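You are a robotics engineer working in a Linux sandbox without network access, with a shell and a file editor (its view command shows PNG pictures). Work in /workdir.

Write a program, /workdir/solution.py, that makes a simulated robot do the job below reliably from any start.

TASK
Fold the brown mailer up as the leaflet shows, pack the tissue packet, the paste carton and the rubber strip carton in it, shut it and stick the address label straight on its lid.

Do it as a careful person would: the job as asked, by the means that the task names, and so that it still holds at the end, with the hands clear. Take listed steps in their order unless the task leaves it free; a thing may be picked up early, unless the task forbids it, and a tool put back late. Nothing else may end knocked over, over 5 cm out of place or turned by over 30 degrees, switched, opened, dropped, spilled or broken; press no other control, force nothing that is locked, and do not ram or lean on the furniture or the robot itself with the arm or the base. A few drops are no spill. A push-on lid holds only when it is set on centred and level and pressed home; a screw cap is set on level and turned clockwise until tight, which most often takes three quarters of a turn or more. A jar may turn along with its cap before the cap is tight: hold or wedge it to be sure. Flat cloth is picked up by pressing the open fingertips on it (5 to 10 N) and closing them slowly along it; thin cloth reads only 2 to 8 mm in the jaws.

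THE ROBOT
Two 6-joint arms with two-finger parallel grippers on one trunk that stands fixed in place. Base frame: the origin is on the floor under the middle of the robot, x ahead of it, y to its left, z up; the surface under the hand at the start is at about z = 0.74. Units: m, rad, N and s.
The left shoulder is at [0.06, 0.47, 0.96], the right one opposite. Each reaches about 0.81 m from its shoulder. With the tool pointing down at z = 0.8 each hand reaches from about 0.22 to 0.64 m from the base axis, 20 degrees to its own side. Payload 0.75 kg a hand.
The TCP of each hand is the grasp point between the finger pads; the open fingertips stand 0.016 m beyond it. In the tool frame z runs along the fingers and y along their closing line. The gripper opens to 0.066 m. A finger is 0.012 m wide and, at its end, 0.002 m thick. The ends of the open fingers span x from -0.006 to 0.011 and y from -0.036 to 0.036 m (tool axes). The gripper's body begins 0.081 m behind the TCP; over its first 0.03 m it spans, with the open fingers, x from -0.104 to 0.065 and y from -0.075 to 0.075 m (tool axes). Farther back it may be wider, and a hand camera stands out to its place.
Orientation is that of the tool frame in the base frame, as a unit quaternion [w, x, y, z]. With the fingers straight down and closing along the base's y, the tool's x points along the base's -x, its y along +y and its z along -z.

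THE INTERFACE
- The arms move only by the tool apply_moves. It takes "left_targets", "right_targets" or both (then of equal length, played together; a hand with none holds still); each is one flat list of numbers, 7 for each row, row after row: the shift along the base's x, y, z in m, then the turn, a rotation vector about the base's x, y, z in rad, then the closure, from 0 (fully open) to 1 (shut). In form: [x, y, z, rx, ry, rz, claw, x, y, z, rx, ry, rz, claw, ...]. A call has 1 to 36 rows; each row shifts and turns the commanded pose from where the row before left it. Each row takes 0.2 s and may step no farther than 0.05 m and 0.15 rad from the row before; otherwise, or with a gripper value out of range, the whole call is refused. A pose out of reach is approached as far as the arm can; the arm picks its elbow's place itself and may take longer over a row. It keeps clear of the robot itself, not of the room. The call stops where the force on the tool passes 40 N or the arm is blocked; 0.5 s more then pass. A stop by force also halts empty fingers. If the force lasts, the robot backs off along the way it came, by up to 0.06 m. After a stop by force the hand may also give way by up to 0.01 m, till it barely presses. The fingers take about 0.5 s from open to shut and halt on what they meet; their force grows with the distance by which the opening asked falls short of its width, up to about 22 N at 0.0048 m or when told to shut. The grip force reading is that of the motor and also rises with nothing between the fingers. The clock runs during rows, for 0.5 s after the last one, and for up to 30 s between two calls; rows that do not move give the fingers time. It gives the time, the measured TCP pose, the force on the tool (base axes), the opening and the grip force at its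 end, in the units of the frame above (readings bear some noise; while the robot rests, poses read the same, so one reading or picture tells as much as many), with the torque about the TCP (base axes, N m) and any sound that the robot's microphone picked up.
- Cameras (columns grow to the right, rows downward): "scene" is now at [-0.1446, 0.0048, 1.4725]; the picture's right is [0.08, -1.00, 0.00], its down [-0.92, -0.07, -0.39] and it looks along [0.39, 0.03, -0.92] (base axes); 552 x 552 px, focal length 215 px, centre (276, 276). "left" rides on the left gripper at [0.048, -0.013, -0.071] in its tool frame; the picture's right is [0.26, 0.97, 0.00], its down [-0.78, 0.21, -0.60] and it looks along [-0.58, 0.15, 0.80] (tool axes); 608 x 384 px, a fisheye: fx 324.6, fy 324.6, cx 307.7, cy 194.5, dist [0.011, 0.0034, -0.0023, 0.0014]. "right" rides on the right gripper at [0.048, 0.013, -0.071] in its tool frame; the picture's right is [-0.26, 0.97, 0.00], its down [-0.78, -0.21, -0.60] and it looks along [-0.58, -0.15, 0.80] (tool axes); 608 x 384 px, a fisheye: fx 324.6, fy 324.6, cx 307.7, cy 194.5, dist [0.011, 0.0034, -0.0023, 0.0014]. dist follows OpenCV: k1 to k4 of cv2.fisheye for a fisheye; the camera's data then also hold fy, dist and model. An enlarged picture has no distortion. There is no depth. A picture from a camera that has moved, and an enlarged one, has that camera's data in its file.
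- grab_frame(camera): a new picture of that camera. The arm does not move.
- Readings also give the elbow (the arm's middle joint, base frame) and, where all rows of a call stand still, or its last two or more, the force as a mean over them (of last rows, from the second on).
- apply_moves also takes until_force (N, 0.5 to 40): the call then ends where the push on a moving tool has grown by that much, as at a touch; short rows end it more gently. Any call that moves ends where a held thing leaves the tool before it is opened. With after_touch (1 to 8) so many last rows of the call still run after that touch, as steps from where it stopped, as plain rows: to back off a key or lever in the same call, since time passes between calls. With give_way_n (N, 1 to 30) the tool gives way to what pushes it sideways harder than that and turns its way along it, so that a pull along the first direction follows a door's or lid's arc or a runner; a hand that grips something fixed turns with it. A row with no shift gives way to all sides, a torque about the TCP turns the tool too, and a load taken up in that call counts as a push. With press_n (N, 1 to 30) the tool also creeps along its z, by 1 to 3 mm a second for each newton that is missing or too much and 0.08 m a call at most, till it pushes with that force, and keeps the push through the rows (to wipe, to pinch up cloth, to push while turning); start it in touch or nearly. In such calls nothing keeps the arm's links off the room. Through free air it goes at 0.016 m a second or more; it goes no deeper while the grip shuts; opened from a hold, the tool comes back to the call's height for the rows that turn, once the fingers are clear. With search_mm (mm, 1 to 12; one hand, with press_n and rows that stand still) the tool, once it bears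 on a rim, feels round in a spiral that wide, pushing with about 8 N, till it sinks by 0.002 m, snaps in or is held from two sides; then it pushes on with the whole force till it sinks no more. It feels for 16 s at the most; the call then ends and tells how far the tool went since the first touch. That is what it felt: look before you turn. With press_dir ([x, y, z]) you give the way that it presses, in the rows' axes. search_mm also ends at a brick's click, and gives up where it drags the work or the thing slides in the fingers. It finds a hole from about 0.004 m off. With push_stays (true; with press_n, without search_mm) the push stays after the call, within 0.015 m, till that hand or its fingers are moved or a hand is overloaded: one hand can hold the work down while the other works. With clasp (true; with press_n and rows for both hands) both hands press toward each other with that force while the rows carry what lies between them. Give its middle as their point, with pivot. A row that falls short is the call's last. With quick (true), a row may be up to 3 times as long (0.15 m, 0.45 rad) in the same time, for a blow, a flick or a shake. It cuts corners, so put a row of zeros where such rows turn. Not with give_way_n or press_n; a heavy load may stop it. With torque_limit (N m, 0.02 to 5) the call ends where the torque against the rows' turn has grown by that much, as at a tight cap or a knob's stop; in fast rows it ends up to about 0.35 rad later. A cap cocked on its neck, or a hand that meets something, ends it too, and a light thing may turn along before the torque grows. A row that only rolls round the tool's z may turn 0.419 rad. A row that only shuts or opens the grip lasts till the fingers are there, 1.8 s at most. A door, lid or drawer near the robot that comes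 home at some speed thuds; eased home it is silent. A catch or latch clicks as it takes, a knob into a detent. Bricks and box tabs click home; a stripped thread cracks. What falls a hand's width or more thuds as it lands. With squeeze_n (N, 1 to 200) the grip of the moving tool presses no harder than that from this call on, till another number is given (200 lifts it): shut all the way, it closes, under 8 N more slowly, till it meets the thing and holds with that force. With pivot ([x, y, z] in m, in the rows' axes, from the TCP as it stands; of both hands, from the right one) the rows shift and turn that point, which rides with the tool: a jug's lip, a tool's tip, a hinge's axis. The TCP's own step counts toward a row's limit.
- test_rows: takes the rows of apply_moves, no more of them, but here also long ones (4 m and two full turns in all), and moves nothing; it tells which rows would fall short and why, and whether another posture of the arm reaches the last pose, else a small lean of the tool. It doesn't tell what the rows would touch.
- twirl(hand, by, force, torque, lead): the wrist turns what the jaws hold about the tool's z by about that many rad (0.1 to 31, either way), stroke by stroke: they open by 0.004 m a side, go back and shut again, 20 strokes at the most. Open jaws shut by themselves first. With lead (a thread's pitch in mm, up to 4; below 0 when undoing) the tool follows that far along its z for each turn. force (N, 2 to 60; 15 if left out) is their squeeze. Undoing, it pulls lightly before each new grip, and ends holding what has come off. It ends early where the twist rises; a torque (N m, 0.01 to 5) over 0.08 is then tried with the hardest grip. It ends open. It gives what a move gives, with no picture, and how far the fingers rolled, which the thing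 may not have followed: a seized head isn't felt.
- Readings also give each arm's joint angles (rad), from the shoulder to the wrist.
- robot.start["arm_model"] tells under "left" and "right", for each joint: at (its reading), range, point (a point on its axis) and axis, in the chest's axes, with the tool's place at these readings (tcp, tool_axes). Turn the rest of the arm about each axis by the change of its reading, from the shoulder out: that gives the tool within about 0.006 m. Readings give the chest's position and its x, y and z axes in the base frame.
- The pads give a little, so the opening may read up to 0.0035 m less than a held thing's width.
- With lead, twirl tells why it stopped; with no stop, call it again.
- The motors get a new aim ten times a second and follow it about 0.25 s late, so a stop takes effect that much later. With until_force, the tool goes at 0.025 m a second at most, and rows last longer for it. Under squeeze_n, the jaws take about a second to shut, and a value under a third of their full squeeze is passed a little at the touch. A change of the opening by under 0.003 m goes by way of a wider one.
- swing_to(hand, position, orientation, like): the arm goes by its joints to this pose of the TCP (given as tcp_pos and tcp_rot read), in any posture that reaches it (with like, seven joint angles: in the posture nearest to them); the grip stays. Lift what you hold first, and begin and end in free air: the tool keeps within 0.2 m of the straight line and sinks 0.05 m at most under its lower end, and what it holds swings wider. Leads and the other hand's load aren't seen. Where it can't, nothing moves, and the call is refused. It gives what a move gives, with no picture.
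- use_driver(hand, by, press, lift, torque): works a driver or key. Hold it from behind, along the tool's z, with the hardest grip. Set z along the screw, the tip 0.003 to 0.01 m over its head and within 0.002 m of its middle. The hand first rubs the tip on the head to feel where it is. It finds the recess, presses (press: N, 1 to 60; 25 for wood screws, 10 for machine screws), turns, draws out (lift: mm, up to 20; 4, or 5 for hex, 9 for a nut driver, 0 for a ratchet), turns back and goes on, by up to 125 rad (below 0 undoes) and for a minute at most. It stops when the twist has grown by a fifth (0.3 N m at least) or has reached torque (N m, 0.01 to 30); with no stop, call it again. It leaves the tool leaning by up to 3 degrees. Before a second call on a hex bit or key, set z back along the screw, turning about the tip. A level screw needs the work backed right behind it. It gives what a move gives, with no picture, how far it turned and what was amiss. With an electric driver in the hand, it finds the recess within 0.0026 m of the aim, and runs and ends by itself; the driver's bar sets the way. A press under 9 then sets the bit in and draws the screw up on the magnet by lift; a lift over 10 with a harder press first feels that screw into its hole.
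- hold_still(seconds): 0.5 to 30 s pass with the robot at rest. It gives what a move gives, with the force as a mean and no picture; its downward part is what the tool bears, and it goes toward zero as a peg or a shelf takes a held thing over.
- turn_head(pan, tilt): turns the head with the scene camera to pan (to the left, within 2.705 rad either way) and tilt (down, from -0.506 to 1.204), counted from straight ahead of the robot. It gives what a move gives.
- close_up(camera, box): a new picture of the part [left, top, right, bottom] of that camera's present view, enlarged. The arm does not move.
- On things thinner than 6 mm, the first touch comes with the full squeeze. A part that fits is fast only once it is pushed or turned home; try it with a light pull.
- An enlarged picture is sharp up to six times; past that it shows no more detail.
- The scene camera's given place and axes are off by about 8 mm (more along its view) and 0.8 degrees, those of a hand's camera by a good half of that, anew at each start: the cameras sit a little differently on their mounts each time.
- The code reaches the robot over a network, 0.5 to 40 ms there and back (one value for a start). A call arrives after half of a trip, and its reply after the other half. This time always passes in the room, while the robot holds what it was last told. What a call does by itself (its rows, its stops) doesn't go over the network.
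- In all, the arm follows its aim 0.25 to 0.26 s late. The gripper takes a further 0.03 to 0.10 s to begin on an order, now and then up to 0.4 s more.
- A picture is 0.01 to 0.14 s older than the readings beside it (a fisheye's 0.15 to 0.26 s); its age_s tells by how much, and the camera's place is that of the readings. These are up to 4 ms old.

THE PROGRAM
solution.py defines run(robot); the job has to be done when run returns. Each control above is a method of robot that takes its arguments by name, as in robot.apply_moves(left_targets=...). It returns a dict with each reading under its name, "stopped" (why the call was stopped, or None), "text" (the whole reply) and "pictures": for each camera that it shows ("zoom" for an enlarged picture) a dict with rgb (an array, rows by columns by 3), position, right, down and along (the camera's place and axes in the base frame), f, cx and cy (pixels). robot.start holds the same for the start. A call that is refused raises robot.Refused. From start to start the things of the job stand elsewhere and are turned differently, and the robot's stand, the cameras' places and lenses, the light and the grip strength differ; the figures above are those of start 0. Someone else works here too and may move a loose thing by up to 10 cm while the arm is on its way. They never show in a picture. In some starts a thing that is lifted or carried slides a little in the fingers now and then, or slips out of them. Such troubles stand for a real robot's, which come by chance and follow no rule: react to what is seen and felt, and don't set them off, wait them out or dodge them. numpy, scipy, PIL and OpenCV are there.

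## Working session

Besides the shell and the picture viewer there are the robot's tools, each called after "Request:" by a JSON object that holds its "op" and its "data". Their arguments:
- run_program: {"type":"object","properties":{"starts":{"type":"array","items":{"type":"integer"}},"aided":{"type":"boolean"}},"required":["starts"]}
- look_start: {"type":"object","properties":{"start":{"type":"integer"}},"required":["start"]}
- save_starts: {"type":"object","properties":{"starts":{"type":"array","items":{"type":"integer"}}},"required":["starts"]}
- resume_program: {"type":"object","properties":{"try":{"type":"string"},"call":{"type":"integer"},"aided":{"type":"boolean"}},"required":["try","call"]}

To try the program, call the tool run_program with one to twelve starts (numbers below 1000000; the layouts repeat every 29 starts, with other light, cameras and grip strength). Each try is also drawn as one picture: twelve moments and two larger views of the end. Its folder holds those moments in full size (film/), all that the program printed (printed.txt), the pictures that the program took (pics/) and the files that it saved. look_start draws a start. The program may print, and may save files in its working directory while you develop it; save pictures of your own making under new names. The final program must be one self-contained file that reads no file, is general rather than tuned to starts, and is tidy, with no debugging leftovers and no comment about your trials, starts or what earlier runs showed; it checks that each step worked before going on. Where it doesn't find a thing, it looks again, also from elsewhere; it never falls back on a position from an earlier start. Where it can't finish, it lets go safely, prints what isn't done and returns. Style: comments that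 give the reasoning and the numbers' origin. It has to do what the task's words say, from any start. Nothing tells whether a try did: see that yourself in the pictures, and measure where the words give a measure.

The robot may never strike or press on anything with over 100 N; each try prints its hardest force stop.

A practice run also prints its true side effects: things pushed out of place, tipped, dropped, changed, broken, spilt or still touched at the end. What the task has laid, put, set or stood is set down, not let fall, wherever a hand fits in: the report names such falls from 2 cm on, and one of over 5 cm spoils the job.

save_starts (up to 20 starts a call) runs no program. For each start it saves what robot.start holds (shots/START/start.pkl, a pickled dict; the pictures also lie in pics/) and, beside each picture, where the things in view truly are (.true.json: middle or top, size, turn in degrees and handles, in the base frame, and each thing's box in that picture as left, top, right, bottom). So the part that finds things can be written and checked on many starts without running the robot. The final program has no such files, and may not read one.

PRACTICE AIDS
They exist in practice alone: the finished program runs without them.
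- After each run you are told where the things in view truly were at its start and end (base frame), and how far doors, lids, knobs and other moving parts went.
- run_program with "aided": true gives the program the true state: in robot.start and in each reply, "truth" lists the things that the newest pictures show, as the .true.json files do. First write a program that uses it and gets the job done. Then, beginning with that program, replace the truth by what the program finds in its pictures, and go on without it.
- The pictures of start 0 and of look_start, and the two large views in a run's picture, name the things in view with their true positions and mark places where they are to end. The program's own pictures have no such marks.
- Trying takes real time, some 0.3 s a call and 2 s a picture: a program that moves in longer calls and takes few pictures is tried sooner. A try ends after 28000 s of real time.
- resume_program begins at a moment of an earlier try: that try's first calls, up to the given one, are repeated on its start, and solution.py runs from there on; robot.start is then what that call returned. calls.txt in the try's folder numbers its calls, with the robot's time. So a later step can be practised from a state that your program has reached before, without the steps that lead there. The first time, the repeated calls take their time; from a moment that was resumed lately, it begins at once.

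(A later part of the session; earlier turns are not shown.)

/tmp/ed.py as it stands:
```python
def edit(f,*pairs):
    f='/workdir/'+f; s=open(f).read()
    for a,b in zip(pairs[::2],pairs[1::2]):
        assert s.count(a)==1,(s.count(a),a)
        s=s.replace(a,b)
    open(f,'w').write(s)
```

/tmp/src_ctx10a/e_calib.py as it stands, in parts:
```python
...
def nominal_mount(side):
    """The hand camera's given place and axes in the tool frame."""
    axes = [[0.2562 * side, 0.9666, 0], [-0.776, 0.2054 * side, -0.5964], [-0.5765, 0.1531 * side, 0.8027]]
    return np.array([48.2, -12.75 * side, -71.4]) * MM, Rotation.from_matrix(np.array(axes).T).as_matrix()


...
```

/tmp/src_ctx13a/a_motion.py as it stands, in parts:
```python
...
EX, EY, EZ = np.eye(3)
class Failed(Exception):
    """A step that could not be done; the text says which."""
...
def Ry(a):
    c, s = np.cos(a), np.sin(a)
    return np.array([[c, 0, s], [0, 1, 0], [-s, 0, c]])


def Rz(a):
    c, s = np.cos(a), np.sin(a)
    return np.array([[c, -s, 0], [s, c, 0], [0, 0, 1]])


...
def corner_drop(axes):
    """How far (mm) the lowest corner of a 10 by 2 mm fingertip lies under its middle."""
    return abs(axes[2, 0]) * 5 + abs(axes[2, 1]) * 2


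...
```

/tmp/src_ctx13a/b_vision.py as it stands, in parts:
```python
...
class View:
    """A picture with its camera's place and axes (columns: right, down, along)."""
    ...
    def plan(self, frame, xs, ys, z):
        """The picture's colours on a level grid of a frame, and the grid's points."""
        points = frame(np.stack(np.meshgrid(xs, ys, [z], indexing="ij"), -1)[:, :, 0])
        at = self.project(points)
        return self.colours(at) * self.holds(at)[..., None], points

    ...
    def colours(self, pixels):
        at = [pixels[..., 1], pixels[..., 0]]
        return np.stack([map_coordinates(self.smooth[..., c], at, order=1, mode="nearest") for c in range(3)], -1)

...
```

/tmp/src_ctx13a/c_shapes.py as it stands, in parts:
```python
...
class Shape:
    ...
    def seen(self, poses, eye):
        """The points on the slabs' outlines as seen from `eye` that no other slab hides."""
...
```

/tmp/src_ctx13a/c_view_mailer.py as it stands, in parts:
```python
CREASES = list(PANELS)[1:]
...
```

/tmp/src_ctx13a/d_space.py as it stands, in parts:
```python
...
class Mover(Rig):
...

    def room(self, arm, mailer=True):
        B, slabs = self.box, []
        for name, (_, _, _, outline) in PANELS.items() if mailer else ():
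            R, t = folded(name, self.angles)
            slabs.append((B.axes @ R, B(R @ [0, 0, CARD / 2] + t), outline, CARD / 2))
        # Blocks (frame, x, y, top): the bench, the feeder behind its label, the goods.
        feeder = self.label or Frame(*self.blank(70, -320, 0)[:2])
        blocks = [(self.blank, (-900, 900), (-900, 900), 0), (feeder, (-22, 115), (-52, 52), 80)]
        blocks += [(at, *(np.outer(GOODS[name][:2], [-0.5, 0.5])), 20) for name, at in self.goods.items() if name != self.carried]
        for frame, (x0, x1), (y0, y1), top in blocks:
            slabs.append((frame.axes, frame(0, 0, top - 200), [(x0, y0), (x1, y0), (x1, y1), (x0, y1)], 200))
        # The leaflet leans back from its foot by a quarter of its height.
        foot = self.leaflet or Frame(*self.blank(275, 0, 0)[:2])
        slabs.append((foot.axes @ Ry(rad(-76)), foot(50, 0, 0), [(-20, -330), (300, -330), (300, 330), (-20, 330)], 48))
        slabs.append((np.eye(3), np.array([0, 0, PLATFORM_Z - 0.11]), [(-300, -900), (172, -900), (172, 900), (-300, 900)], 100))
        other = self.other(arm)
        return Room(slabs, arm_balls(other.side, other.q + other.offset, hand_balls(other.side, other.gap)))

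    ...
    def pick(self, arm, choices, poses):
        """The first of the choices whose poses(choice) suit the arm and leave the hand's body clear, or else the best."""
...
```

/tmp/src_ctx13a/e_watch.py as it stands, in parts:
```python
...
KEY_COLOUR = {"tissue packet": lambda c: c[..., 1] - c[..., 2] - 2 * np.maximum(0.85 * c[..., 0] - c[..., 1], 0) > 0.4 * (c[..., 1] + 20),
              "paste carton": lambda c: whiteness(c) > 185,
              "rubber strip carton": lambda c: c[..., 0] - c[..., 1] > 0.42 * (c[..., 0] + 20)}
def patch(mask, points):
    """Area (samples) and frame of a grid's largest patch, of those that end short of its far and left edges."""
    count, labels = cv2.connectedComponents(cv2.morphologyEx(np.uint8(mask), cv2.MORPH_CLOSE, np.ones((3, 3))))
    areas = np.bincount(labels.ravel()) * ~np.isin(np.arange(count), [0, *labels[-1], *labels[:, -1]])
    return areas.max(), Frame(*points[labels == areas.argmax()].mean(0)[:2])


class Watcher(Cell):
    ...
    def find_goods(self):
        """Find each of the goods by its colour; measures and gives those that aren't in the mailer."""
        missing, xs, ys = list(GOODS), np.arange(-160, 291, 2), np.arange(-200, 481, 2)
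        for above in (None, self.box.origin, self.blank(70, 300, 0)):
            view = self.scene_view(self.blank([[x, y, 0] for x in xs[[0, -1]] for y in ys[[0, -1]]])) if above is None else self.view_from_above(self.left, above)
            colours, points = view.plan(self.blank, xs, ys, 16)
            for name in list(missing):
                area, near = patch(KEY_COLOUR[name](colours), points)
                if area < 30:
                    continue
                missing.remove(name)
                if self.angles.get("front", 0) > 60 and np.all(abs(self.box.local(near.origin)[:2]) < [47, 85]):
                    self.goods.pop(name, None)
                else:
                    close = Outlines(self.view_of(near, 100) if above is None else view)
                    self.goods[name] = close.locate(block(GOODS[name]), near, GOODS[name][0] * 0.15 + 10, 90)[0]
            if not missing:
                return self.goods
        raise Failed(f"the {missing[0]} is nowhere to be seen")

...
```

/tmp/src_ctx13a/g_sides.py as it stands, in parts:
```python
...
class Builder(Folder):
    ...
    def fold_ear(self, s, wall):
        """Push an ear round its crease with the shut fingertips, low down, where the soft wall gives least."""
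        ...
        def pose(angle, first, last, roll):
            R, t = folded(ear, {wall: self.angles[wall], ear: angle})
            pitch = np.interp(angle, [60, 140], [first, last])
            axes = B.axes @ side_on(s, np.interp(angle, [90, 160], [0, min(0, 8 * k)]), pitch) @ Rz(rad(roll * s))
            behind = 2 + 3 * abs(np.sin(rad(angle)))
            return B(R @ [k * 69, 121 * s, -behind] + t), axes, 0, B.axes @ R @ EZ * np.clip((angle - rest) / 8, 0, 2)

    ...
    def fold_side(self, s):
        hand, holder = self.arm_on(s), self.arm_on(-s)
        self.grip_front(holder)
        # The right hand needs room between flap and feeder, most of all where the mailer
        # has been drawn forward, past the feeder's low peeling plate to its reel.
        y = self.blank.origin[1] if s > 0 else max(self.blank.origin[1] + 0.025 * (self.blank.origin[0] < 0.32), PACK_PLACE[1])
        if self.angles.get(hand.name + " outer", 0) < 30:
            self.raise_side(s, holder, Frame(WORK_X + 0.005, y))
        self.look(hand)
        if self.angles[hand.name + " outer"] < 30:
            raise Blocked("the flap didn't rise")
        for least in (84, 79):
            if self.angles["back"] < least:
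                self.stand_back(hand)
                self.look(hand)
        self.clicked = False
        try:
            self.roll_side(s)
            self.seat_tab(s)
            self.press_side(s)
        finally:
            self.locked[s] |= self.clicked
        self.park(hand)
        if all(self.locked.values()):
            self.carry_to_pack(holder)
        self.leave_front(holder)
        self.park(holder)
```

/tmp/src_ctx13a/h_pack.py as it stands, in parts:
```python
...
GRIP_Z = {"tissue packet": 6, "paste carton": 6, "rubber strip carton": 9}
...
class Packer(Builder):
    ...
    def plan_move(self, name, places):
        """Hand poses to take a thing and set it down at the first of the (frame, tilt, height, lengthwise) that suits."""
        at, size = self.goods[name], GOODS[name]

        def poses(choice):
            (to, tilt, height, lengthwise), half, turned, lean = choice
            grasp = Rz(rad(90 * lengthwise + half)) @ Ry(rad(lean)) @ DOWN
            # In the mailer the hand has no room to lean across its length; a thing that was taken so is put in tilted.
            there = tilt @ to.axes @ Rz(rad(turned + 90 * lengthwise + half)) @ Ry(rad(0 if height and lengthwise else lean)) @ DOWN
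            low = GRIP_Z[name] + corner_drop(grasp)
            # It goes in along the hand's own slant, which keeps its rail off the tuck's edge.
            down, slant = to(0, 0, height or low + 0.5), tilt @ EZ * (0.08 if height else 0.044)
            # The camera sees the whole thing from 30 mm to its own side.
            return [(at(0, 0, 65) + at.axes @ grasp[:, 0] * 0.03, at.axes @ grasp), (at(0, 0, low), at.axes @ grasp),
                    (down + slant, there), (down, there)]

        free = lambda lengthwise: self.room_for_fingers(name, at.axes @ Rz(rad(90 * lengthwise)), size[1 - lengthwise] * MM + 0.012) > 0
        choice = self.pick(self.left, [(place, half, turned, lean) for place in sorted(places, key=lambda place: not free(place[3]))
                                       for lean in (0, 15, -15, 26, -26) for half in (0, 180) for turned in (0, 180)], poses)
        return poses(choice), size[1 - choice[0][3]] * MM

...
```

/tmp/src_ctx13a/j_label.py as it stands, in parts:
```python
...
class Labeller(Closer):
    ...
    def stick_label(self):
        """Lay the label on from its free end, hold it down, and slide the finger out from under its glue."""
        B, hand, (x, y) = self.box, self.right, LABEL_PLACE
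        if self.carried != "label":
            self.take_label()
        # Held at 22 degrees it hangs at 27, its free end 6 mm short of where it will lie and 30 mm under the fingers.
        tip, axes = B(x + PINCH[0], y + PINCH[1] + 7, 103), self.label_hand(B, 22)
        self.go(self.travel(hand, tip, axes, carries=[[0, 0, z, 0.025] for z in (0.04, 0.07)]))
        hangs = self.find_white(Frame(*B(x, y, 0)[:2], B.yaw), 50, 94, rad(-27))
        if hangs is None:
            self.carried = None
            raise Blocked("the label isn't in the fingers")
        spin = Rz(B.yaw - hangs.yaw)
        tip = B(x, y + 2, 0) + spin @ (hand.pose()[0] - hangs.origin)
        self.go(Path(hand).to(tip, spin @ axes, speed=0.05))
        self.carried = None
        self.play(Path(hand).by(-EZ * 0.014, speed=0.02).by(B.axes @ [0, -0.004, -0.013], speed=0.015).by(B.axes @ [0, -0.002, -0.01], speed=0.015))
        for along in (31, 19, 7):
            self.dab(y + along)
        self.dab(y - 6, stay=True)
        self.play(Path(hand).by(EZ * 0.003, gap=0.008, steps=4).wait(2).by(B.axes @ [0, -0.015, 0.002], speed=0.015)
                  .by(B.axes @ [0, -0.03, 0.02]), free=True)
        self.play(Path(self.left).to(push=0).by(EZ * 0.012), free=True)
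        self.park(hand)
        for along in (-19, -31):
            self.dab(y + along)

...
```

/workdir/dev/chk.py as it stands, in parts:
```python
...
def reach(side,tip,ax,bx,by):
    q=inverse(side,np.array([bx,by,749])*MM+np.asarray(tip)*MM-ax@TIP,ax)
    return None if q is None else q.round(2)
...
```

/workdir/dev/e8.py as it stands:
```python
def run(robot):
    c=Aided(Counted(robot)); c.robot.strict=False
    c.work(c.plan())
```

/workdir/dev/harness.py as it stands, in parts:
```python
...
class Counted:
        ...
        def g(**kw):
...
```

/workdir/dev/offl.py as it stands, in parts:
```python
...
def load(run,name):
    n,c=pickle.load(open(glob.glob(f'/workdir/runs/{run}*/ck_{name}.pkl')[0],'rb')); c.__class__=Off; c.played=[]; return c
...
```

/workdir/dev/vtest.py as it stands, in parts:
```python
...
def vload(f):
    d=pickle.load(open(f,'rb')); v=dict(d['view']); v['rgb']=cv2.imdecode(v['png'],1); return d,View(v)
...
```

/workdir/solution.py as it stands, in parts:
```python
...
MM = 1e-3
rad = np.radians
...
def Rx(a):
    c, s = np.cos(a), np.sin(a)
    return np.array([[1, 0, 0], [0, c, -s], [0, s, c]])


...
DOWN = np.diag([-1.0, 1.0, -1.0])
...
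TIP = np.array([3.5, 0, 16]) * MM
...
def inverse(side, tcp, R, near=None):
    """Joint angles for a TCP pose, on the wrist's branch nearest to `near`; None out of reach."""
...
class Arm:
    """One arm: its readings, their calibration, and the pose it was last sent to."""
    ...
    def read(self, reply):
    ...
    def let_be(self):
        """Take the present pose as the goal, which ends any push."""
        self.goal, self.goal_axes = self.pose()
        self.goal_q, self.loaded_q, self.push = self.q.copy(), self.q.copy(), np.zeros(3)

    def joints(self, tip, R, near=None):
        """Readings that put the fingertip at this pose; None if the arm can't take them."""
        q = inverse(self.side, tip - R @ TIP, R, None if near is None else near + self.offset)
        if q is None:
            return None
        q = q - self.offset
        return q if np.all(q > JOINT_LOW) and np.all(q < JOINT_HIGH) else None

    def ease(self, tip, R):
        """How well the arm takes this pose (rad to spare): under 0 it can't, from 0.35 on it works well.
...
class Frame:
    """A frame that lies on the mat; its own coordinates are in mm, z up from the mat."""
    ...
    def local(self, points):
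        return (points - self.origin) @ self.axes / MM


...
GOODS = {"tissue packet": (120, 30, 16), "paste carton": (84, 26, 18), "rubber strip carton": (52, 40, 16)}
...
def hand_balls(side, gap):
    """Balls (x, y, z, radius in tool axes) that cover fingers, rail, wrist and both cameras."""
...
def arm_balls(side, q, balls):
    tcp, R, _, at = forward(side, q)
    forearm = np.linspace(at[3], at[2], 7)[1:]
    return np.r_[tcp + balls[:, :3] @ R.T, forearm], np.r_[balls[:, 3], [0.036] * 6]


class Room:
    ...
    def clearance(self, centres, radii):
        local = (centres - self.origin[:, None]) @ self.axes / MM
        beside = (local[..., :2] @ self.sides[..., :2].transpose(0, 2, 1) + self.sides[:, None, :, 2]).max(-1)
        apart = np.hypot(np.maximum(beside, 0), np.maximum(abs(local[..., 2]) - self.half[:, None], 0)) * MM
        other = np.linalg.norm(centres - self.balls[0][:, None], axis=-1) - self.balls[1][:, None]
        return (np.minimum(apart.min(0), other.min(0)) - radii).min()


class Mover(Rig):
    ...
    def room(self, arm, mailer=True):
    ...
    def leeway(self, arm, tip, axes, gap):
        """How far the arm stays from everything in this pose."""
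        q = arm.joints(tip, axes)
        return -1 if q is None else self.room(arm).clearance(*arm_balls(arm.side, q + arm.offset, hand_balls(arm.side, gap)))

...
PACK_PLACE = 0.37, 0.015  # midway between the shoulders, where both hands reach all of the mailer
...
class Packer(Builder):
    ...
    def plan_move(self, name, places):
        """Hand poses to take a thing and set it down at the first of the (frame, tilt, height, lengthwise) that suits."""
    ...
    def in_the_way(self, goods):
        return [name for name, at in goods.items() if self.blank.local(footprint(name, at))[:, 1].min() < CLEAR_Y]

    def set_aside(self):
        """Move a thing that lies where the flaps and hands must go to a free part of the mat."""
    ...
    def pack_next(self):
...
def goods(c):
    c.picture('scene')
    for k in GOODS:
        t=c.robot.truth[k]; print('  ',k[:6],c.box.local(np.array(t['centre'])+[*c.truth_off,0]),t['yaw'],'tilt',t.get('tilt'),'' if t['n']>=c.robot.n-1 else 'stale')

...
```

View /workdir/my/a.png

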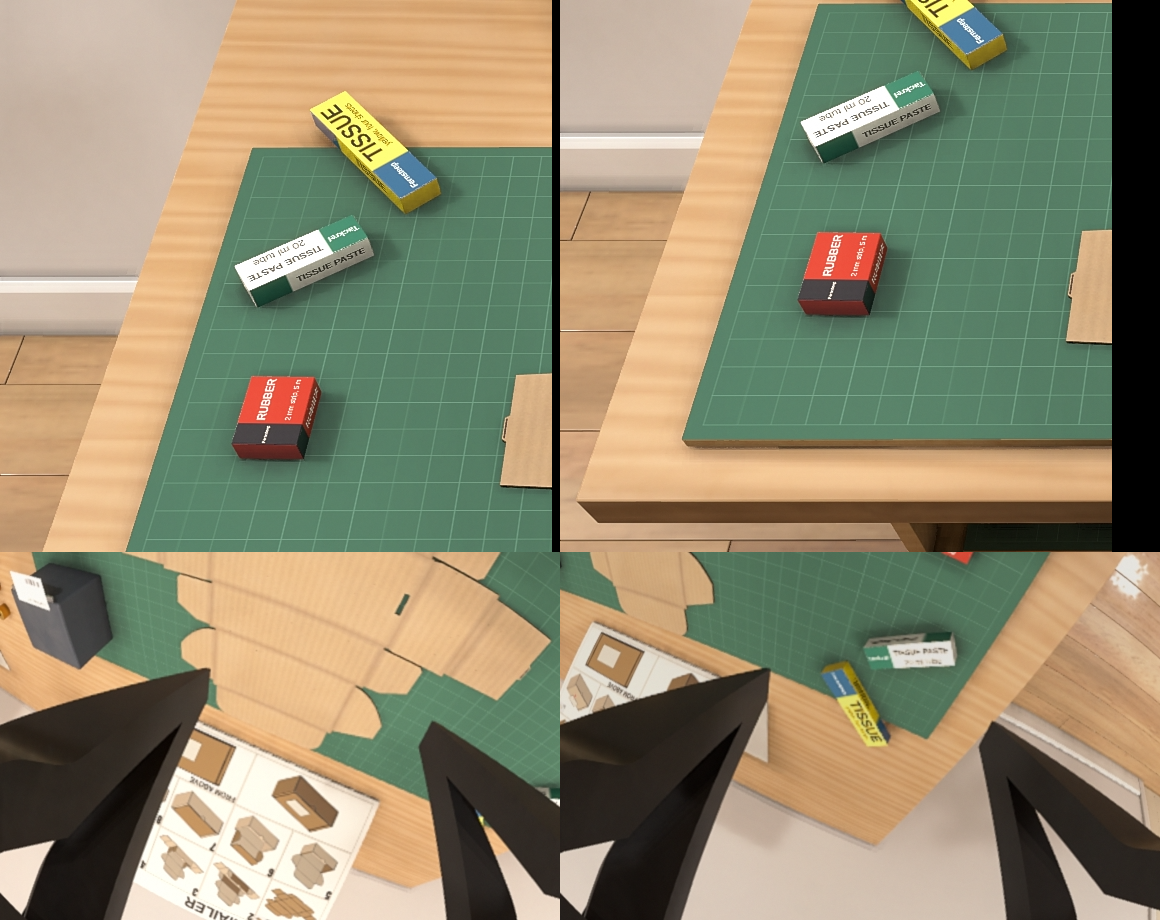

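```bash
cd /workdir; sed -n 1,200p src/e_calib.py | grep -n "def scene_view" -A42; sed -n 1,61p src/c_view_mailer.py; cat > dev/reach.py <<'E'
exec(open('/workdir/solution.py').read())
import json,sys
def fake_arm(name):
    a=Arm.__new__(Arm); a.name=name; a.side=1 if name=='left' else -1; a.offset=np.zeros(6); a.gap=a.width=0.066
    a.q=inverse(a.side,np.array([0.27,0.43*a.side,0.97])-(Rx(rad(-15*a.side))@DOWN)@TIP,Rx(rad(-15*a.side))@DOWN); a.let_be(); a.mount=nominal_mount(a.side); return a
def truth(lay):
    T={}
    for f in glob.glob(f'/workdir/shots/{lay}/pics/*.true.json'):
        d=json.load(open(f))
        for t in (d if isinstance(d,list) else d['things']): T[t['name']]=t
    return T
class D(Job):
    def __init__(c,lay):
        T=truth(lay); c.left,c.right=c.arms=fake_arm('left'),fake_arm('right'); m=T['brown mailer']
        c.blank=c.box=Frame(*m['centre'][:2],rad(m['yaw']+90)); c.angles=dict.fromkeys(CREASES,0); c.carried=c.label=None
        c.leaflet=Frame(*c.blank({0:360,7:295,17:300}.get(lay,275),0,0)[:2]); c.goods={k:Frame(*T[k]['centre'][:2],rad(T[k]['yaw'])) for k in GOODS if k in T}; c.locked={1:True,-1:True}; c.out=[]
    def move_thing(c,name,places):
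        P,w=c.plan_move(name,places); e=[c.left.ease(*p) for p in P]; l=[c.leeway(c.left,*p,w+.01) for p in P[:2]]
        body=hand_balls(1,0)[10:]; cl=[c.room(c.left).clearance(*arm_balls(1,c.left.joints(*p),body))/MM if x>-1 else -99 for p,x in zip(P,e)]
        if min(e)<0.3 or min(cl)<-2: c.out.append('%s%s e%s cl%s'%(name[0],c.blank.local(c.goods[name].origin)[:2].round(),np.array(e)*100//1,np.round(cl)))
        if places[0][2]: del c.goods[name]
        else: c.goods[name]=Frame(*P[3][0][:2],np.arctan2(*(P[3][1]@P[1][1].T@c.goods[name].axes)[1::-1,0]))
    def all(c):
        for _ in range(4):
            if c.in_the_way(c.goods): c.set_aside()
        c.out.append('|'); c.box=Frame(*PACK_PLACE); c.angles.update({'front':89,'back':88,**{f'{a} {b}':90 for a in('left','right') for b in('front ear','back ear','outer','top','inner')}})
        while c.goods: c.pack_next()
if __name__=='__main__':
    for lay in map(int,sys.argv[1:]) if sys.argv[1:] else range(29):
        c=D(lay); n=len(c.goods); t=time.time(); c.all(); print(lay,n,*c.out,'%.0fs'%(time.time()-t),flush=True)
E
timeout 500 python dev/reach.py
```

```text
23:    def scene_view(self, points):
24-        """An enlarged picture from the head that takes in these points."""
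25-        at = self.head_view.project(np.asarray(points))
26-        half = np.clip(np.ptp(at, axis=0).max() / 2 + 2, 46, 275)     # 46: sixfold, the sharpest
27-        middle = np.clip((at.min(0) + at.max(0)) / 2, half, self.head_view.size - half)
28-        view = self.picture("scene", [*(middle - half), *(middle + half)])
29-        if self.head is not None:
30-            view.place, view.axes = self.head
31-        return view
32-
33-    def aside(self, *arms):
34-        """Hands up and out to their own sides, where they hide nothing from the head."""
35-        paths = []
36-        for arm in arms or self.arms:
37-            path = Path(arm)
38-            path.by(EZ * max(0.0, 0.9 - arm.goal[2]))
39-            paths.append(path.to([0.27, 0.43 * arm.side, 0.97], Rx(rad(-15 * arm.side)) @ DOWN, speed=0.16))
40-        self.play(*paths, free=True)
41-
42-    def find_blank(self):
43-        """The blank's place as the uncalibrated head camera has it."""
44-        self.take(self.robot.turn_head(pan=0.0, tilt=0.95))
45-        self.head_view = self.picture("scene")
46-        frame = Frame(0.33, 0)
47-        for reach_x, reach_y, step, margin in ((0.2, 0.25, 0.008, 8), (0.012, 0.012, 0.002, 3)):
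48-            view = self.scene_view([frame(-110 - reach_x / MM, 220 + reach_y / MM, 0),
49-                                    frame(255 + reach_x / MM, -220 - reach_y / MM, 0),
50-                                    frame(-110 - reach_x / MM, -220 - reach_y / MM, 0)])
51-            shifts = np.array([[x, y, 0, 0, 0, 0] for x in np.arange(-reach_x, reach_x, step)
52-                               for y in np.arange(-reach_y, reach_y, step)])
53-            best = shifts[outline_match(view, frame, margin, shifts).argmax()]
54-            frame = Frame(*(frame.origin - best[:3])[:2])
55-        place, axes = view.place, view.axes
56-        agree, _ = fit_camera(view, *outline_edges(frame), card_on_mat, (16, 10, 6, 3, 2),
57-                              [0.03, 0.03, 0.008, 0.015, 0.015, 0.2])
58-        if agree < 90:
59-            raise Failed("the flat mailer wasn't found")
60-        # Carry the fitted blank back into the frame of the camera's given pose.
61-        back = axes @ view.axes.T
62-        origin = place + back @ (frame.origin - view.place)
63-        return Frame(origin[0], origin[1], np.arctan2(back[1, 0], back[0, 0]))
64-
65-    def fit_mount(self, arm, view):


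CREASES = list(PANELS)[1:]
MAILER = Shape([(panel[3], 0, CARD) for panel in PANELS.values()], 7)


def mailer_poses(box, angles):
    axes, origins = map(np.array, zip(*(folded(name, angles) for name in PANELS)))
    return box.axes @ axes, box(origins)


def crease_of_points():
    """For each of the mailer's edge points the number of the crease that it lies on, or -1 on a cut edge."""
    names, crease = list(PANELS), np.full(len(MAILER.points), -1)
    for k, name in enumerate(CREASES):
        parent, on_crease, axis, outline = PANELS[name]
        along, span = MAILER.points[:, :2] @ axis, np.array(outline) @ axis
        crease[np.isin(MAILER.slab, [names.index(name), names.index(parent)]) & (along > span.min()) & (along < span.max())
               & (abs((MAILER.points[:, :2] - on_crease) @ axis[::-1]) < 0.5)] = k
    return crease


CREASE_OF = crease_of_points()


def edge_weights(angles):
    """A crease shows only as far as it is folded, and it is counted from both its panels."""
    return np.array([min(abs(angles.get(name, 0)) / 60, 1) * 0.6 for name in CREASES] + [1])[CREASE_OF]


def fit_mailer(outlines, box, expected, seen, reach, swing):
    """The mailer's frame and angles that best explain a picture, and the mean evidence along its outline.

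    `seen` holds the angles of the last look, `expected` those that the hands should have left since.
    """
    expected = {name: expected.get(name, 0) for name in CREASES}
    angles, levers = dict(expected), {"back": 200, "lid": 145, "outer": 120, "top": 62}

    def merit(trial):
        # A panel stays at its expected angle unless some 50 pixels of outline speak against that.
        surprise = sum(1 - 1 / (1 + ((trial[name] - expected[name]) / 25) ** 2) for name in CREASES)
        return outlines.rate(MAILER, mailer_poses(box, trial), edge_weights(trial))[0] - 40 * surprise

    for first in (True, False):
        box = outlines.slide(MAILER, lambda frame: mailer_poses(frame, angles), box, reach, swing, edge_weights(angles))
        for name in CREASES:
            side, part = name.split()[0], name.split()[-1]
            # Steps that move the panel's far end by 3.5 mm; creases in a row are also tried together.
            # A crease that has set doesn't unfold again by much, and the walls stop at about square.
            least = max(-16 if part in ("ear", "wing") else -2, min(expected[name], seen.get(name, 0)) - 30)
            trials = [{name: a} for a in np.arange(least, 113 if part in ("ear", "wing", "tuck", "inner") else 96, 200 / levers.get(part, 52))]
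            if first and part == "outer":
                trials += [{name: a, side + " top": b, side + " inner": c} for a in range(0, 97, 4) for b in (0, 40, 85) for c in (0, 30, 60, 90)]
            if name == "lid" and expected[name] > 30:
                trials += [{name: a, "tuck": b} for a in range(24, 91, 2) for b in (55, 65, 75, 85, 100)]
            angles = max([angles] + [{**angles, **trial} for trial in trials], key=merit)
        x = outlines.refine(MAILER, lambda x: mailer_poses(Frame(*x[:3]), dict(zip(CREASES, x[3:]))), [*box.origin[:2], box.yaw, *angles.values()],
                            [0.01, 0.01, 0.1] + [3] * len(CREASES), edge_weights(angles))
        box, angles, reach, swing = Frame(*x[:3]), dict(zip(CREASES, x[3:])), 9, 3
    evidence, length = outlines.rate(MAILER, mailer_poses(box, angles), edge_weights(angles), outlines.fine)
    return box, angles, evidence / length
0 3 | t[221 340] e[90 79 75 58] cl[120 68 33 -5] 0s
1 3 | t[101 329] e[93 81 75 58] cl[34 48 33 -5] 0s
2 3 | t[239 337] e[51 37 60 46] cl[39 18 31 -6] 0s
3 3 | t[190 325] e[75 67 75 58] cl[45 31 33 -5] 0s
4 3 | t[194 325] e[69 55 75 58] cl[55 35 33 -5] 0s
5 3 | t[18 353] e[76 61 75 58] cl[74 43 33 -5] 0s
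6 3 | t[160 280] e[71 51 75 58] cl[63 19 33 -5] 0s
7 3 | t[175 280] e[93 78 75 58] cl[41 29 33 -5] 0s
8 3 | t[175 280] e[72 53 75 58] cl[53 9 33 -5] 0s
9 3 | t[208 388] e[54 45 75 58] cl[38 40 33 -5] 0s
10 3 | t[160 325] e[90 79 75 58] cl[74 60 33 -5] 0s
11 3 | t[166 421] e[77 70 75 58] cl[107 68 33 -5] 0s
12 3 | t[180 322] e[67 48 75 58] cl[49 7 33 -5] 0s
13 3 | t[70 295] e[86 75 75 58] cl[53 43 33 -5] 0s
14 3 | t[168 395] e[62 54 75 58] cl[80 68 33 -5] 0s
15 3 | t[190 323] e[26 37 75 58] cl[43 32 33 -5] 0s
16 3 t[220 205] e[44 27 80 72] cl[31 13 106 62] | t[85 325] e[78 72 75 58] cl[37 53 33 -5] 0s
17 3 | t[207 318] e[77 68 75 58] cl[50 0 33 -5] 0s
18 3 | t[64 409] e[73 53 75 58] cl[127 68 33 -5] 0s
19 3 | t[147 416] e[41 44 75 58] cl[120 68 33 -5] 0s
20 3 | t[175 280] e[87 68 75 58] cl[53 9 33 -5] 0s
21 3 | t[139 429] e[91 80 75 58] cl[127 68 33 -5] 0s
22 3 | t[-54 324] e[78 59 75 58] cl[108 68 33 -5] 0s
23 3 | t[125 383] e[89 74 75 58] cl[127 68 33 -5] p[190 280] e[28 29 81 66] cl[32 47 21 -1] 0s
24 3 | t[182 309] e[88 71 75 58] cl[54 19 33 -5] 0s
25 3 | t[145 280] e[85 66 75 58] cl[39 34 33 -5] 0s
26 3 | t[181 354] e[94 79 75 58] cl[82 56 33 -5] 0s
27 3 | t[215 312] e[41 43 75 58] cl[19 29 33 -5] 0s
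28 3 | t[198 324] e[82 68 75 58] cl[46 17 33 -5] 0s
```

```bash
cd /workdir; python - <<'E'
exec(open('/tmp/ed.py').read())
edit('src/h_pack.py','''            (to, tilt, height, lengthwise), half, turned, lean = choice
            grasp = Rz(rad(90 * lengthwise + half)) @ Ry(rad(lean)) @ DOWN
''','''            (to, tilt, height, lengthwise), half, turned, lean, cant = choice
            # Jaws that come down canted roll the thing square to their pads, so they set it down level.
            grasp = Rz(rad(90 * lengthwise + half)) @ Ry(rad(lean)) @ Rx(rad(cant)) @ DOWN
''','''            low = GRIP_Z[name] + corner_drop(grasp)
''','''            low = GRIP_Z[name] + corner_drop(grasp) + abs(cant) * size[1 - lengthwise] / 130
''','''        choice = self.pick(self.left, [(place, half, turned, lean) for place in sorted(places, key=lambda place: not free(place[3]))
                                       for lean in (0, 15, -15, 26, -26) for half in (0, 180) for turned in (0, 180)], poses)
''','''        # The steeper slants are only for a thing at the end of the arm's reach.
        for leans, cants in (((0, 15, -15, 26, -26), [0]), ((0, 15, -15, 26, -26, 38, -38), (0, 9, -9, 17, -17))):
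            choice = self.pick(self.left, [(place, half, turned, lean, cant) for place in sorted(places, key=lambda place: not free(place[3]))
                                           for cant in cants for lean in leans for half in (0, 180) for turned in (0, 180)], poses)
            if min(self.left.ease(*pose) for pose in poses(choice)) > 0.3:
                break
''')
edit('src/e_watch.py','''np.arange(-160, 291, 2), np.arange(-200, 481, 2)''','''np.arange(-160, 381, 2), np.arange(-200, 501, 2)''',
'''            colours, points = view.plan(self.blank, xs, ys, 16)
''','''            colours, points = view.plan(self.blank, xs, ys, 16)
            # All of the leaflet is made one white patch that runs off the grid, so that no part of it passes for a thing.
            x, y, _ = np.moveaxis(self.leaflet_foot().local(points), -1, 0)
            colours[((x > -6) | (self.blank.local(points)[..., 0] > 376)) & (abs(y) < 200)] = 255
''')
edit('src/d_space.py','''        foot = self.leaflet or Frame(*self.blank(275, 0, 0)[:2])
''','''        foot = self.leaflet_foot()
''','''    def room(self, arm, mailer=True):''','''    def leaflet_foot(self):
        """Until the leaflet has been found, it is taken to stand right behind the mat."""
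        return self.leaflet or Frame(*self.blank(275, 0, 0)[:2])

    def room(self, arm, mailer=True):''')
E
./build.sh dev/e8.py; grep -n "class Frame" -A22 src/b_vision.py; grep -n "def plan" -A10 src/b_vision.py
cat > dev/reach2.py <<'E'
exec(open('/workdir/dev/reach.py').read().split("if __name__")[0])
rs=np.random.default_rng(0)
for lay in range(29):
  for k in range(8):
    c=D(lay); name=list(GOODS)[rs.integers(3)]; g=c.goods[name]; a=rs.random()*6.28; r=0.04+rs.random()*0.06
    f=Frame(*(g.origin[:2]+r*np.array([np.cos(a),np.sin(a)])),g.yaw+rs.normal()*.3); l=c.blank.local(f.origin)
    if not(-100<l[0]<250 and l[1]<425 and (l[1]>235 or l[0]>90 and l[1]>160)): continue
    c.goods[name]=f; t=time.time()
    try: c.all()
    except Exception as e: c.out.append('EXC '+repr(e))
    o=[x for x in c.out if x!='|' and not(x.endswith(' -5]') and min(map(float,x.split(' e[')[1].split(']')[0].split()))>=30)]
    if o: print(lay,name[0],f.origin[:2]/MM,*o,'%.0fs'%(time.time()-t),flush=True)
E
timeout 200 python dev/reach.py 15 16 23; timeout 300 python dev/reach2.py
```

```text
134:class Frame:
135-    """A frame that lies on the mat; its own coordinates are in mm, z up from the mat."""
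136-
137-    def __init__(self, x, y, yaw=0.0):
138-        self.origin, self.yaw, self.axes = np.array([x, y, MAT_Z]), yaw, Rz(yaw)
139-
140-    def __call__(self, *xyz):
141-        local = np.asarray(xyz[0] if len(xyz) == 1 else xyz, float)
142-        return self.origin + local @ self.axes.T * MM
143-
144-    def local(self, points):
145-        return (points - self.origin) @ self.axes / MM
146-
147-
148-def outline_edges(frame):
149-    """Points every 3 mm on the flat blank's upper edge, their tangents, and points just inside."""
150-    rows = []
151-    for piece in OUTLINE:
152-        for a, b in zip(np.array(piece), np.array(piece[1:])):
153-            length, t = np.linalg.norm(b - a), unit(b - a)
154-            for s in np.linspace(2.5, length - 2.5, max(1, int((length - 4) / 3))):
155-                p = a + t * s
156-                rows.append([[*p, CARD], [*(p + t), CARD], [p[0] + t[1], p[1] - t[0], CARD]])
35:    def plan(self, frame, xs, ys, z):
36-        """The picture's colours on a level grid of a frame, and the grid's points."""
37-        points = frame(np.stack(np.meshgrid(xs, ys, [z], indexing="ij"), -1)[:, :, 0])
38-        at = self.project(points)
39-        return self.colours(at) * self.holds(at)[..., None], points
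40-
41-    def holds(self, pixels):
42-        return np.all((pixels > 1) & (pixels < self.size - 2), axis=-1)
43-
44-    def colours(self, pixels):
45-        at = [pixels[..., 1], pixels[..., 0]]
15 3 | t[190 323] e[26 37 75 58] cl[43 32 33 -5] 0s
16 3 | t[85 325] e[78 72 75 58] cl[37 53 33 -5] 0s
23 3 | t[125 383] e[89 74 75 58] cl[127 68 33 -5] 0s
2 r [418.3 280.4] t[239 337] e[51 37 60 46] cl[39 18 31 -6] 0s
2 p [489.2 369.4] t[239 337] e[51 37 60 46] cl[39 18 31 -6] 0s
2 p [589.8 317.8] t[239 337] e[51 37 60 46] cl[39 18 31 -6] 0s
2 p [591.5 310.5] t[239 337] e[51 37 60 46] cl[39 18 31 -6] 0s
2 p [466.5 340.1] t[239 337] e[51 37 60 46] cl[39 18 31 -6] 0s
2 p [596.1 318.5] t[239 337] e[51 37 60 46] cl[39 18 31 -6] 0s
2 r [331.3 333.3] t[239 337] e[51 37 60 46] cl[39 18 31 -6] 0s
9 t [623.9 306.4] t[226 331] e[27 30 75 58] cl[15 -4 33 -5] 0s
14 t [639.1 256.3] t[248 373] e[44 29 75 58] cl[34 8 33 -5] 0s
15 r [352.4 149.4] t[190 323] e[26 37 75 58] cl[43 32 33 -5] 0s
15 r [346.7 194.6] t[190 323] e[26 37 75 58] cl[43 32 33 -5] 0s
15 r [424.7 284] t[190 323] e[26 37 75 58] cl[43 32 33 -5] 0s
```

```bash
cd /workdir; cat > dev/gtest.py <<'E'
"""find_goods' colour patches on the logged pictures and on the start shots; plan views of the leaflet's place."""
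exec(open('/workdir/dev/vtest.py').read().split("if __name__")[0])
ims=[]
for lay in (0,2,7,10,14,16,17,23):
    st=pickle.load(open(f'/workdir/shots/{lay}/start.pkl','rb')); v=View(st['pictures']['scene'])
    import json
    T={}
    for f in glob.glob(f'/workdir/shots/{lay}/pics/*.true.json'):
        d=json.load(open(f))
        for t in (d if isinstance(d,list) else d['things']): T[t['name']]=t
    m=T['brown mailer']; F=Frame(*m['centre'][:2],rad(m['yaw']+90))
    col,_=v.plan(F,np.arange(100,421,1.5),np.arange(-350,501,1.5),16); im=np.uint8(col[::-1,::-1]).copy()
    for y in(-200,0,200): cv2.line(im,(int((500-y)/1.5),0),(int((500-y)/1.5),220),(255,0,255))
    cv2.line(im,(0,int(40/1.5)),(600,int(40/1.5)),(0,0,255)); ims.append(im)
cv2.imwrite('/workdir/my/a.png',np.vstack([np.hstack(ims[i:i+2]) for i in range(0,8,2)])[...,::-1])
E
python dev/gtest.py
```

```text
(no output)
```

View /workdir/my/a.png

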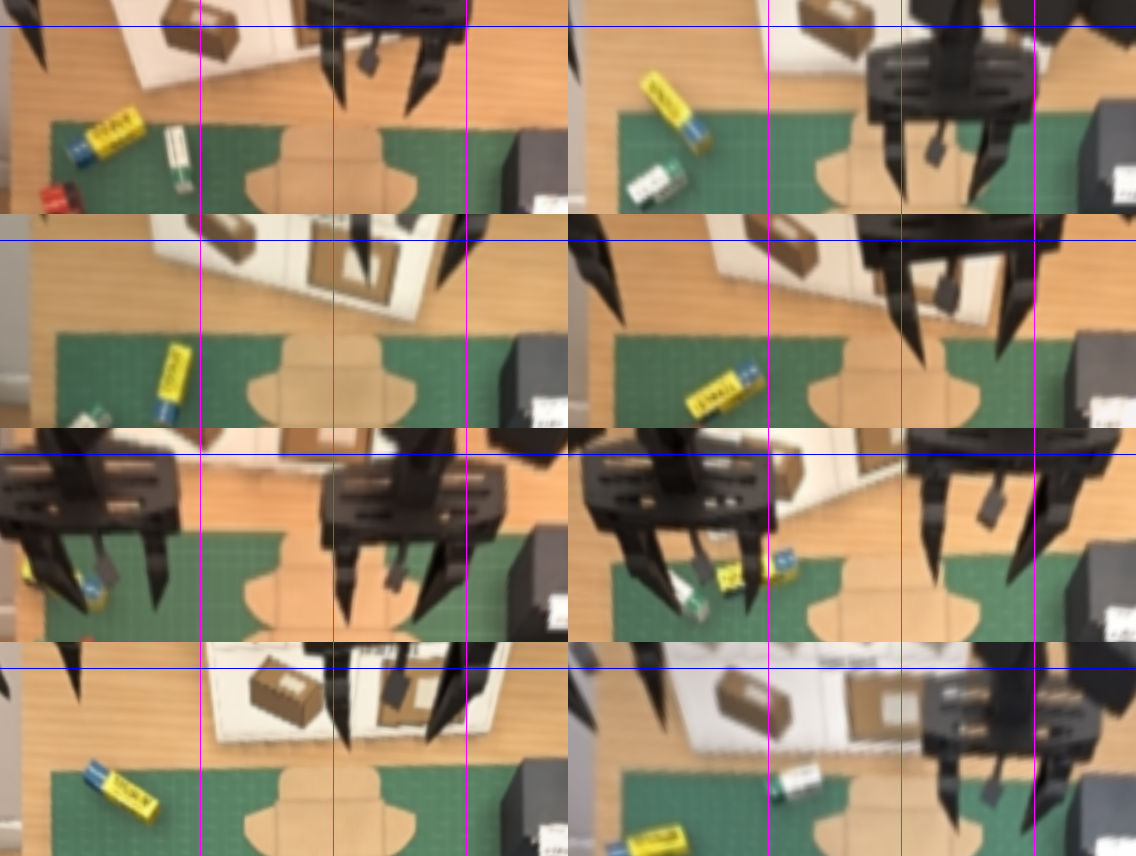

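```bash
cd /workdir; python - <<'E'
exec(open('/tmp/ed.py').read())
edit('src/e_watch.py','''            # All of the leaflet is made one white patch that runs off the grid, so that no part of it passes for a thing.
            x, y, _ = np.moveaxis(self.leaflet_foot().local(points), -1, 0)
            colours[((x > -6) | (self.blank.local(points)[..., 0] > 376)) & (abs(y) < 200)] = 255
''','''            # Where the leaflet may stand counts as one white patch that runs off the grid, so no part of it passes for the carton.
            leaflet = ((self.leaflet_foot().local(points)[..., 0] > -4) | (xs[:, None] == xs[-1])) & (ys < 350)
''','''patch(KEY_COLOUR[name](colours), points)''','''patch(KEY_COLOUR[name](colours) | leaflet & (name == "paste carton"), points)''')
edit('src/g_sides.py','''        y = self.blank.origin[1] if s > 0 else max(self.blank.origin[1] + 0.025 * (self.blank.origin[0] < 0.32), PACK_PLACE[1])
''','''        # The left hand needs the mailer within its reach, but the goods leave only 20 mm to spare.
        x, y, _ = self.blank.origin
        y = np.clip(-0.08, y, y + 0.02) if s > 0 else max(y + 0.025 * (x < 0.32), PACK_PLACE[1])
''')
edit('src/j_label.py','''        spin = Rz(B.yaw - hangs.yaw)
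''','''        # Its sag makes a straight label look turned by 0.5 to 2.5 degrees clockwise.
        skew = hangs.yaw - B.yaw
        spin = Rz(np.clip(skew, rad(-2.5), rad(-0.5)) - skew)
''')
E
./build.sh dev/e8.py
cat > dev/gtest.py <<'E'
exec(open('/workdir/dev/vtest.py').read().split("if __name__")[0])
import json
def truth(lay):
    T={}
    for f in glob.glob(f'/workdir/shots/{lay}/pics/*.true.json'):
        d=json.load(open(f))
        for t in (d if isinstance(d,list) else d['things']): T[t['name']]=t
    return T
class G(Job):
    def __init__(c): pass
    def scene_view(c,p): return c.v
    def view_from_above(c,*a): raise Failed('above')
for run in sorted(glob.glob('runs/09[14]_start*')+glob.glob('runs/087_start*')):
    fs=sorted(glob.glob(run+'/d_*_goods.pkl')); o=[]
    cks=sorted(glob.glob(run+'/ck_aside.pkl')+glob.glob(run+'/ck_back.pkl'))
    import builtins; builtins._G=globals()
    lf=pickle.load(open(cks[0],'rb'))[1].leaflet if cks else None
    for f in fs:
        d,v=vload(f); c=G(); c.v=v; c.blank=Frame(*d['blank']); c.box=Frame(*d['box']); c.angles=d['angles']; c.goods={}; c.leaflet=lf; c.left=None
        try: g=c.find_goods()
        except Failed as e: o.append(f[-13:-10]+str(e)); continue
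        if set(g)!=set(d['goods']): o.append(f[-13:-10]+str([k[0] for k in g])+str([k[0] for k in d['goods']]))
        o+=[f[-13:-10]+k[0]+'%.0f'%(np.linalg.norm(g[k].origin[:2]-d['goods'][k][:2])/MM) for k in g if k in d['goods'] and np.linalg.norm(g[k].origin[:2]-d['goods'][k][:2])>0.008]
    print(run[5:],len(fs),None if lf is None else (c.blank.local(lf.origin)[0].round(),round(np.degrees(lf.yaw-c.blank.yaw))),*o,flush=True)
E
timeout 550 python dev/gtest.py
```

```text
087_start0 2 (np.float64(372.0), 12)
087_start14 1 (np.float64(347.0), -5)
087_start17 6 (np.float64(304.0), 1)
087_start23 7 (np.float64(299.0), 2)
087_start27 6 (np.float64(362.0), 11)
087_start7 8 (np.float64(317.0), -14)
091_start0 6 (np.float64(372.0), 12)
091_start1 5 (np.float64(344.0), 15)
091_start11 6 (np.float64(318.0), -13)
091_start14 9 (np.float64(347.0), -5)
091_start15 10 (np.float64(346.0), -7)
091_start18 8 (np.float64(326.0), -7)
091_start28 6 (np.float64(332.0), 0)
091_start3 7 (np.float64(384.0), 13)
091_start5 6 (np.float64(290.0), 3)
091_start8 8 (np.float64(329.0), -11)
094_start10 6 (np.float64(308.0), -11)
094_start14 5 (np.float64(347.0), -5)
094_start16 8 None
094_start2 1 None 049['t', 'p', 'r']['p', 'r']
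094_start20 6 (np.float64(278.0), 0)
094_start23 7 (np.float64(299.0), 2)
094_start26 6 (np.float64(280.0), -1)
094_start30 6 (np.float64(342.0), 15)
094_start4 7 (np.float64(329.0), 9)
094_start40 6 (np.float64(318.0), -13)
094_start44 7 (np.float64(347.0), -7) 044p26
094_start6 6 (np.float64(333.0), -12)
```

```bash
cd /workdir; python - <<'E'
exec(open('/tmp/ed.py').read())
edit('src/c_view_mailer.py','''            least = max(-16 if part in ("ear", "wing") else -2, min(expected[name], seen.get(name, 0)) - 30)
''','''            # The front wall least of all: at 57 degrees its top edge would hide in the floor's outline.
            least = max(-16 if part in ("ear", "wing") else -2, min(expected[name], seen.get(name, 0)) - (18 if name == "front" else 30))
''')
E
./build.sh dev/e8.py; timeout 300 python dev/vtest.py n '094_start30/d_15[56]' '094_start30/d_166' '094_start4/d_182' '094_start10/d_225' '094_start40/d_249'
cat > /tmp/t.py <<'E'
exec(open('/workdir/dev/vtest.py').read().split("if __name__")[0])
import builtins; builtins._G=globals()
n,c=pickle.load(open('/workdir/runs/094_start14/ck_walls.pkl','rb'))
for f in('d_164_look','d_181_look','d_199_look'):
    d,v=vload(f'/workdir/runs/094_start14/{f}.pkl'); c.box=Frame(*d['box']); c.angles=d['angles']; print({k:round(v) for k,v in c.angles.items() if abs(v)>2}, c.box.local(c.label.origin))
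    def travel(arm,tip,axes,gap):
        t=tip+axes[:,2]*.035-c.box.axes@EX*0.014; q=arm.joints(t,axes); print(c.box.local(t),np.degrees(q),'z',c.box.axes.T@axes[:,2]*100,'ease',arm.ease(t,axes))
        R=c.room(arm); B=arm_balls(arm.side,q+arm.offset,hand_balls(arm.side,0))
        print([(i,round(R.clearance(B[0][i:i+1],B[1][i:i+1])/MM)) for i in range(len(B[1])) if R.clearance(B[0][i:i+1],B[1][i:i+1])<0.012]); raise Failed
    c.travel=travel
    try: c.fold_ear(-1,'back')
    except Failed: pass
E
python /tmp/t.py; sed -n 164,172p runs/094_start14/calls.txt
```

```text
094_start10/d_225 q0.75 d [-0.8 -1.1] -0.5 lfe=96/90 lt=-3/-0 rfe=89/e95 4s
094_start30/d_156 q0.82 d [-2 0.3] -0.3  5s
094_start30/d_166 q0.86 d [-1.5 -0.1] 0.1 F=57/90 lfe=0/e86 rfe=-4/-10 5s
094_start4/d_182 q0.85 d [-1.9 -0.2] -0.2  5s
094_start40/d_249 q0.88 d [0.4 1.1] 0.0 lbe=90/87 rfe=98/e93 rt=1/e-2 4s
{'front': 90, 'back': 70, 'tuck': 3, 'left front ear': 92, 'left back ear': 91, 'right front ear': 92, 'right back ear': -11, 'right wing': 14, 'right top': -2} [67.7 -320.4 0]
[76.9 -111 13.3] [11.9 40 103.5 68.2 50.4 -129] z [0 74.3 -66.9] ease 0.7109994424424674
[(0, 10), (1, 1), (2, -13), (3, -1), (5, 11), (6, 8), (7, 2), (8, 9)]
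{'front': 91, 'back': 69, 'tuck': 4, 'left front ear': 92, 'left back ear': 91, 'left wing': 2, 'right front ear': 92, 'right back ear': -7, 'right wing': 14, 'right outer': 2, 'right top': -2} [68.6 -321.4 0]
[75.5 -112.6 13.7] [11.9 39.7 104.1 68.5 50.3 -129.4] z [0 74.3 -66.9] ease 0.7163193095874985
[(0, 10), (1, 1), (2, -12), (3, -1), (5, 11), (6, 9), (7, 3), (8, 10)]
{'front': 91, 'back': 72, 'tuck': 6, 'left front ear': 96, 'left back ear': 91, 'right front ear': 92, 'right back ear': -8, 'right wing': 15, 'right outer': 2, 'right top': -2} [71.6 -320.9 0]
[75.3 -112.2 15] [12 39.2 105 68.9 50.1 -129.7] z [0 74.3 -66.9] ease 0.7256485387408057
[(0, 11), (1, 2), (2, -12), (3, 0), (6, 9), (7, 4), (8, 10)]
164 453.1 s grab_frame
165 461.6 s apply_moves
166 463.4 s apply_moves
167 464.7 s apply_moves
168 466.1 s apply_moves
169 467.4 s apply_moves
170 468.9 s apply_moves
171 472.5 s apply_moves
172 476.9 s apply_moves
```

```bash
cd /workdir; python - <<'E'
exec(open('/tmp/ed.py').read())
edit('src/g_sides.py','''            return B(R @ [k * 69, 121 * s, -behind] + t), axes,''','''            # At first it keeps well behind, for the finger's thick part must pass the end of an ear that flares back.
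            clear = EX * k * np.interp(angle, [rest - 28, rest], [9, 0])
            return B(R @ [k * 69, 121 * s, -behind] + t + clear), axes,''')
E
./build.sh dev/e8.py; python /tmp/t.py; cp -r src /tmp/src_ctx13b
```

```text
{'front': 90, 'back': 70, 'tuck': 3, 'left front ear': 92, 'left back ear': 91, 'right front ear': 92, 'right back ear': -11, 'right wing': 14, 'right top': -2} [67.7 -320.4 0]
[85.9 -111 13.3] [11.7 41 101.2 67.1 51 -127.5] z [0 74.3 -66.9] ease 0.693605249663063
[(0, 11), (1, 9), (2, -5), (3, 0), (5, 11), (7, 11)]
{'front': 91, 'back': 69, 'tuck': 4, 'left front ear': 92, 'left back ear': 91, 'left wing': 2, 'right front ear': 92, 'right back ear': -7, 'right wing': 14, 'right outer': 2, 'right top': -2} [68.6 -321.4 0]
[84.5 -112.6 13.7] [11.7 40.7 101.8 67.4 50.9 -127.8] z [0 74.3 -66.9] ease 0.6990504566446822
[(0, 11), (1, 10), (2, -4), (3, 0), (5, 11), (7, 12)]
{'front': 91, 'back': 72, 'tuck': 6, 'left front ear': 96, 'left back ear': 91, 'right front ear': 92, 'right back ear': -8, 'right wing': 15, 'right outer': 2, 'right top': -2} [71.6 -320.9 0]
[84.3 -112.2 15] [11.8 40.2 102.7 67.7 50.7 -128.2] z [0 74.3 -66.9] ease 0.708503085067161
[(1, 10), (2, -3), (3, 1)]
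```

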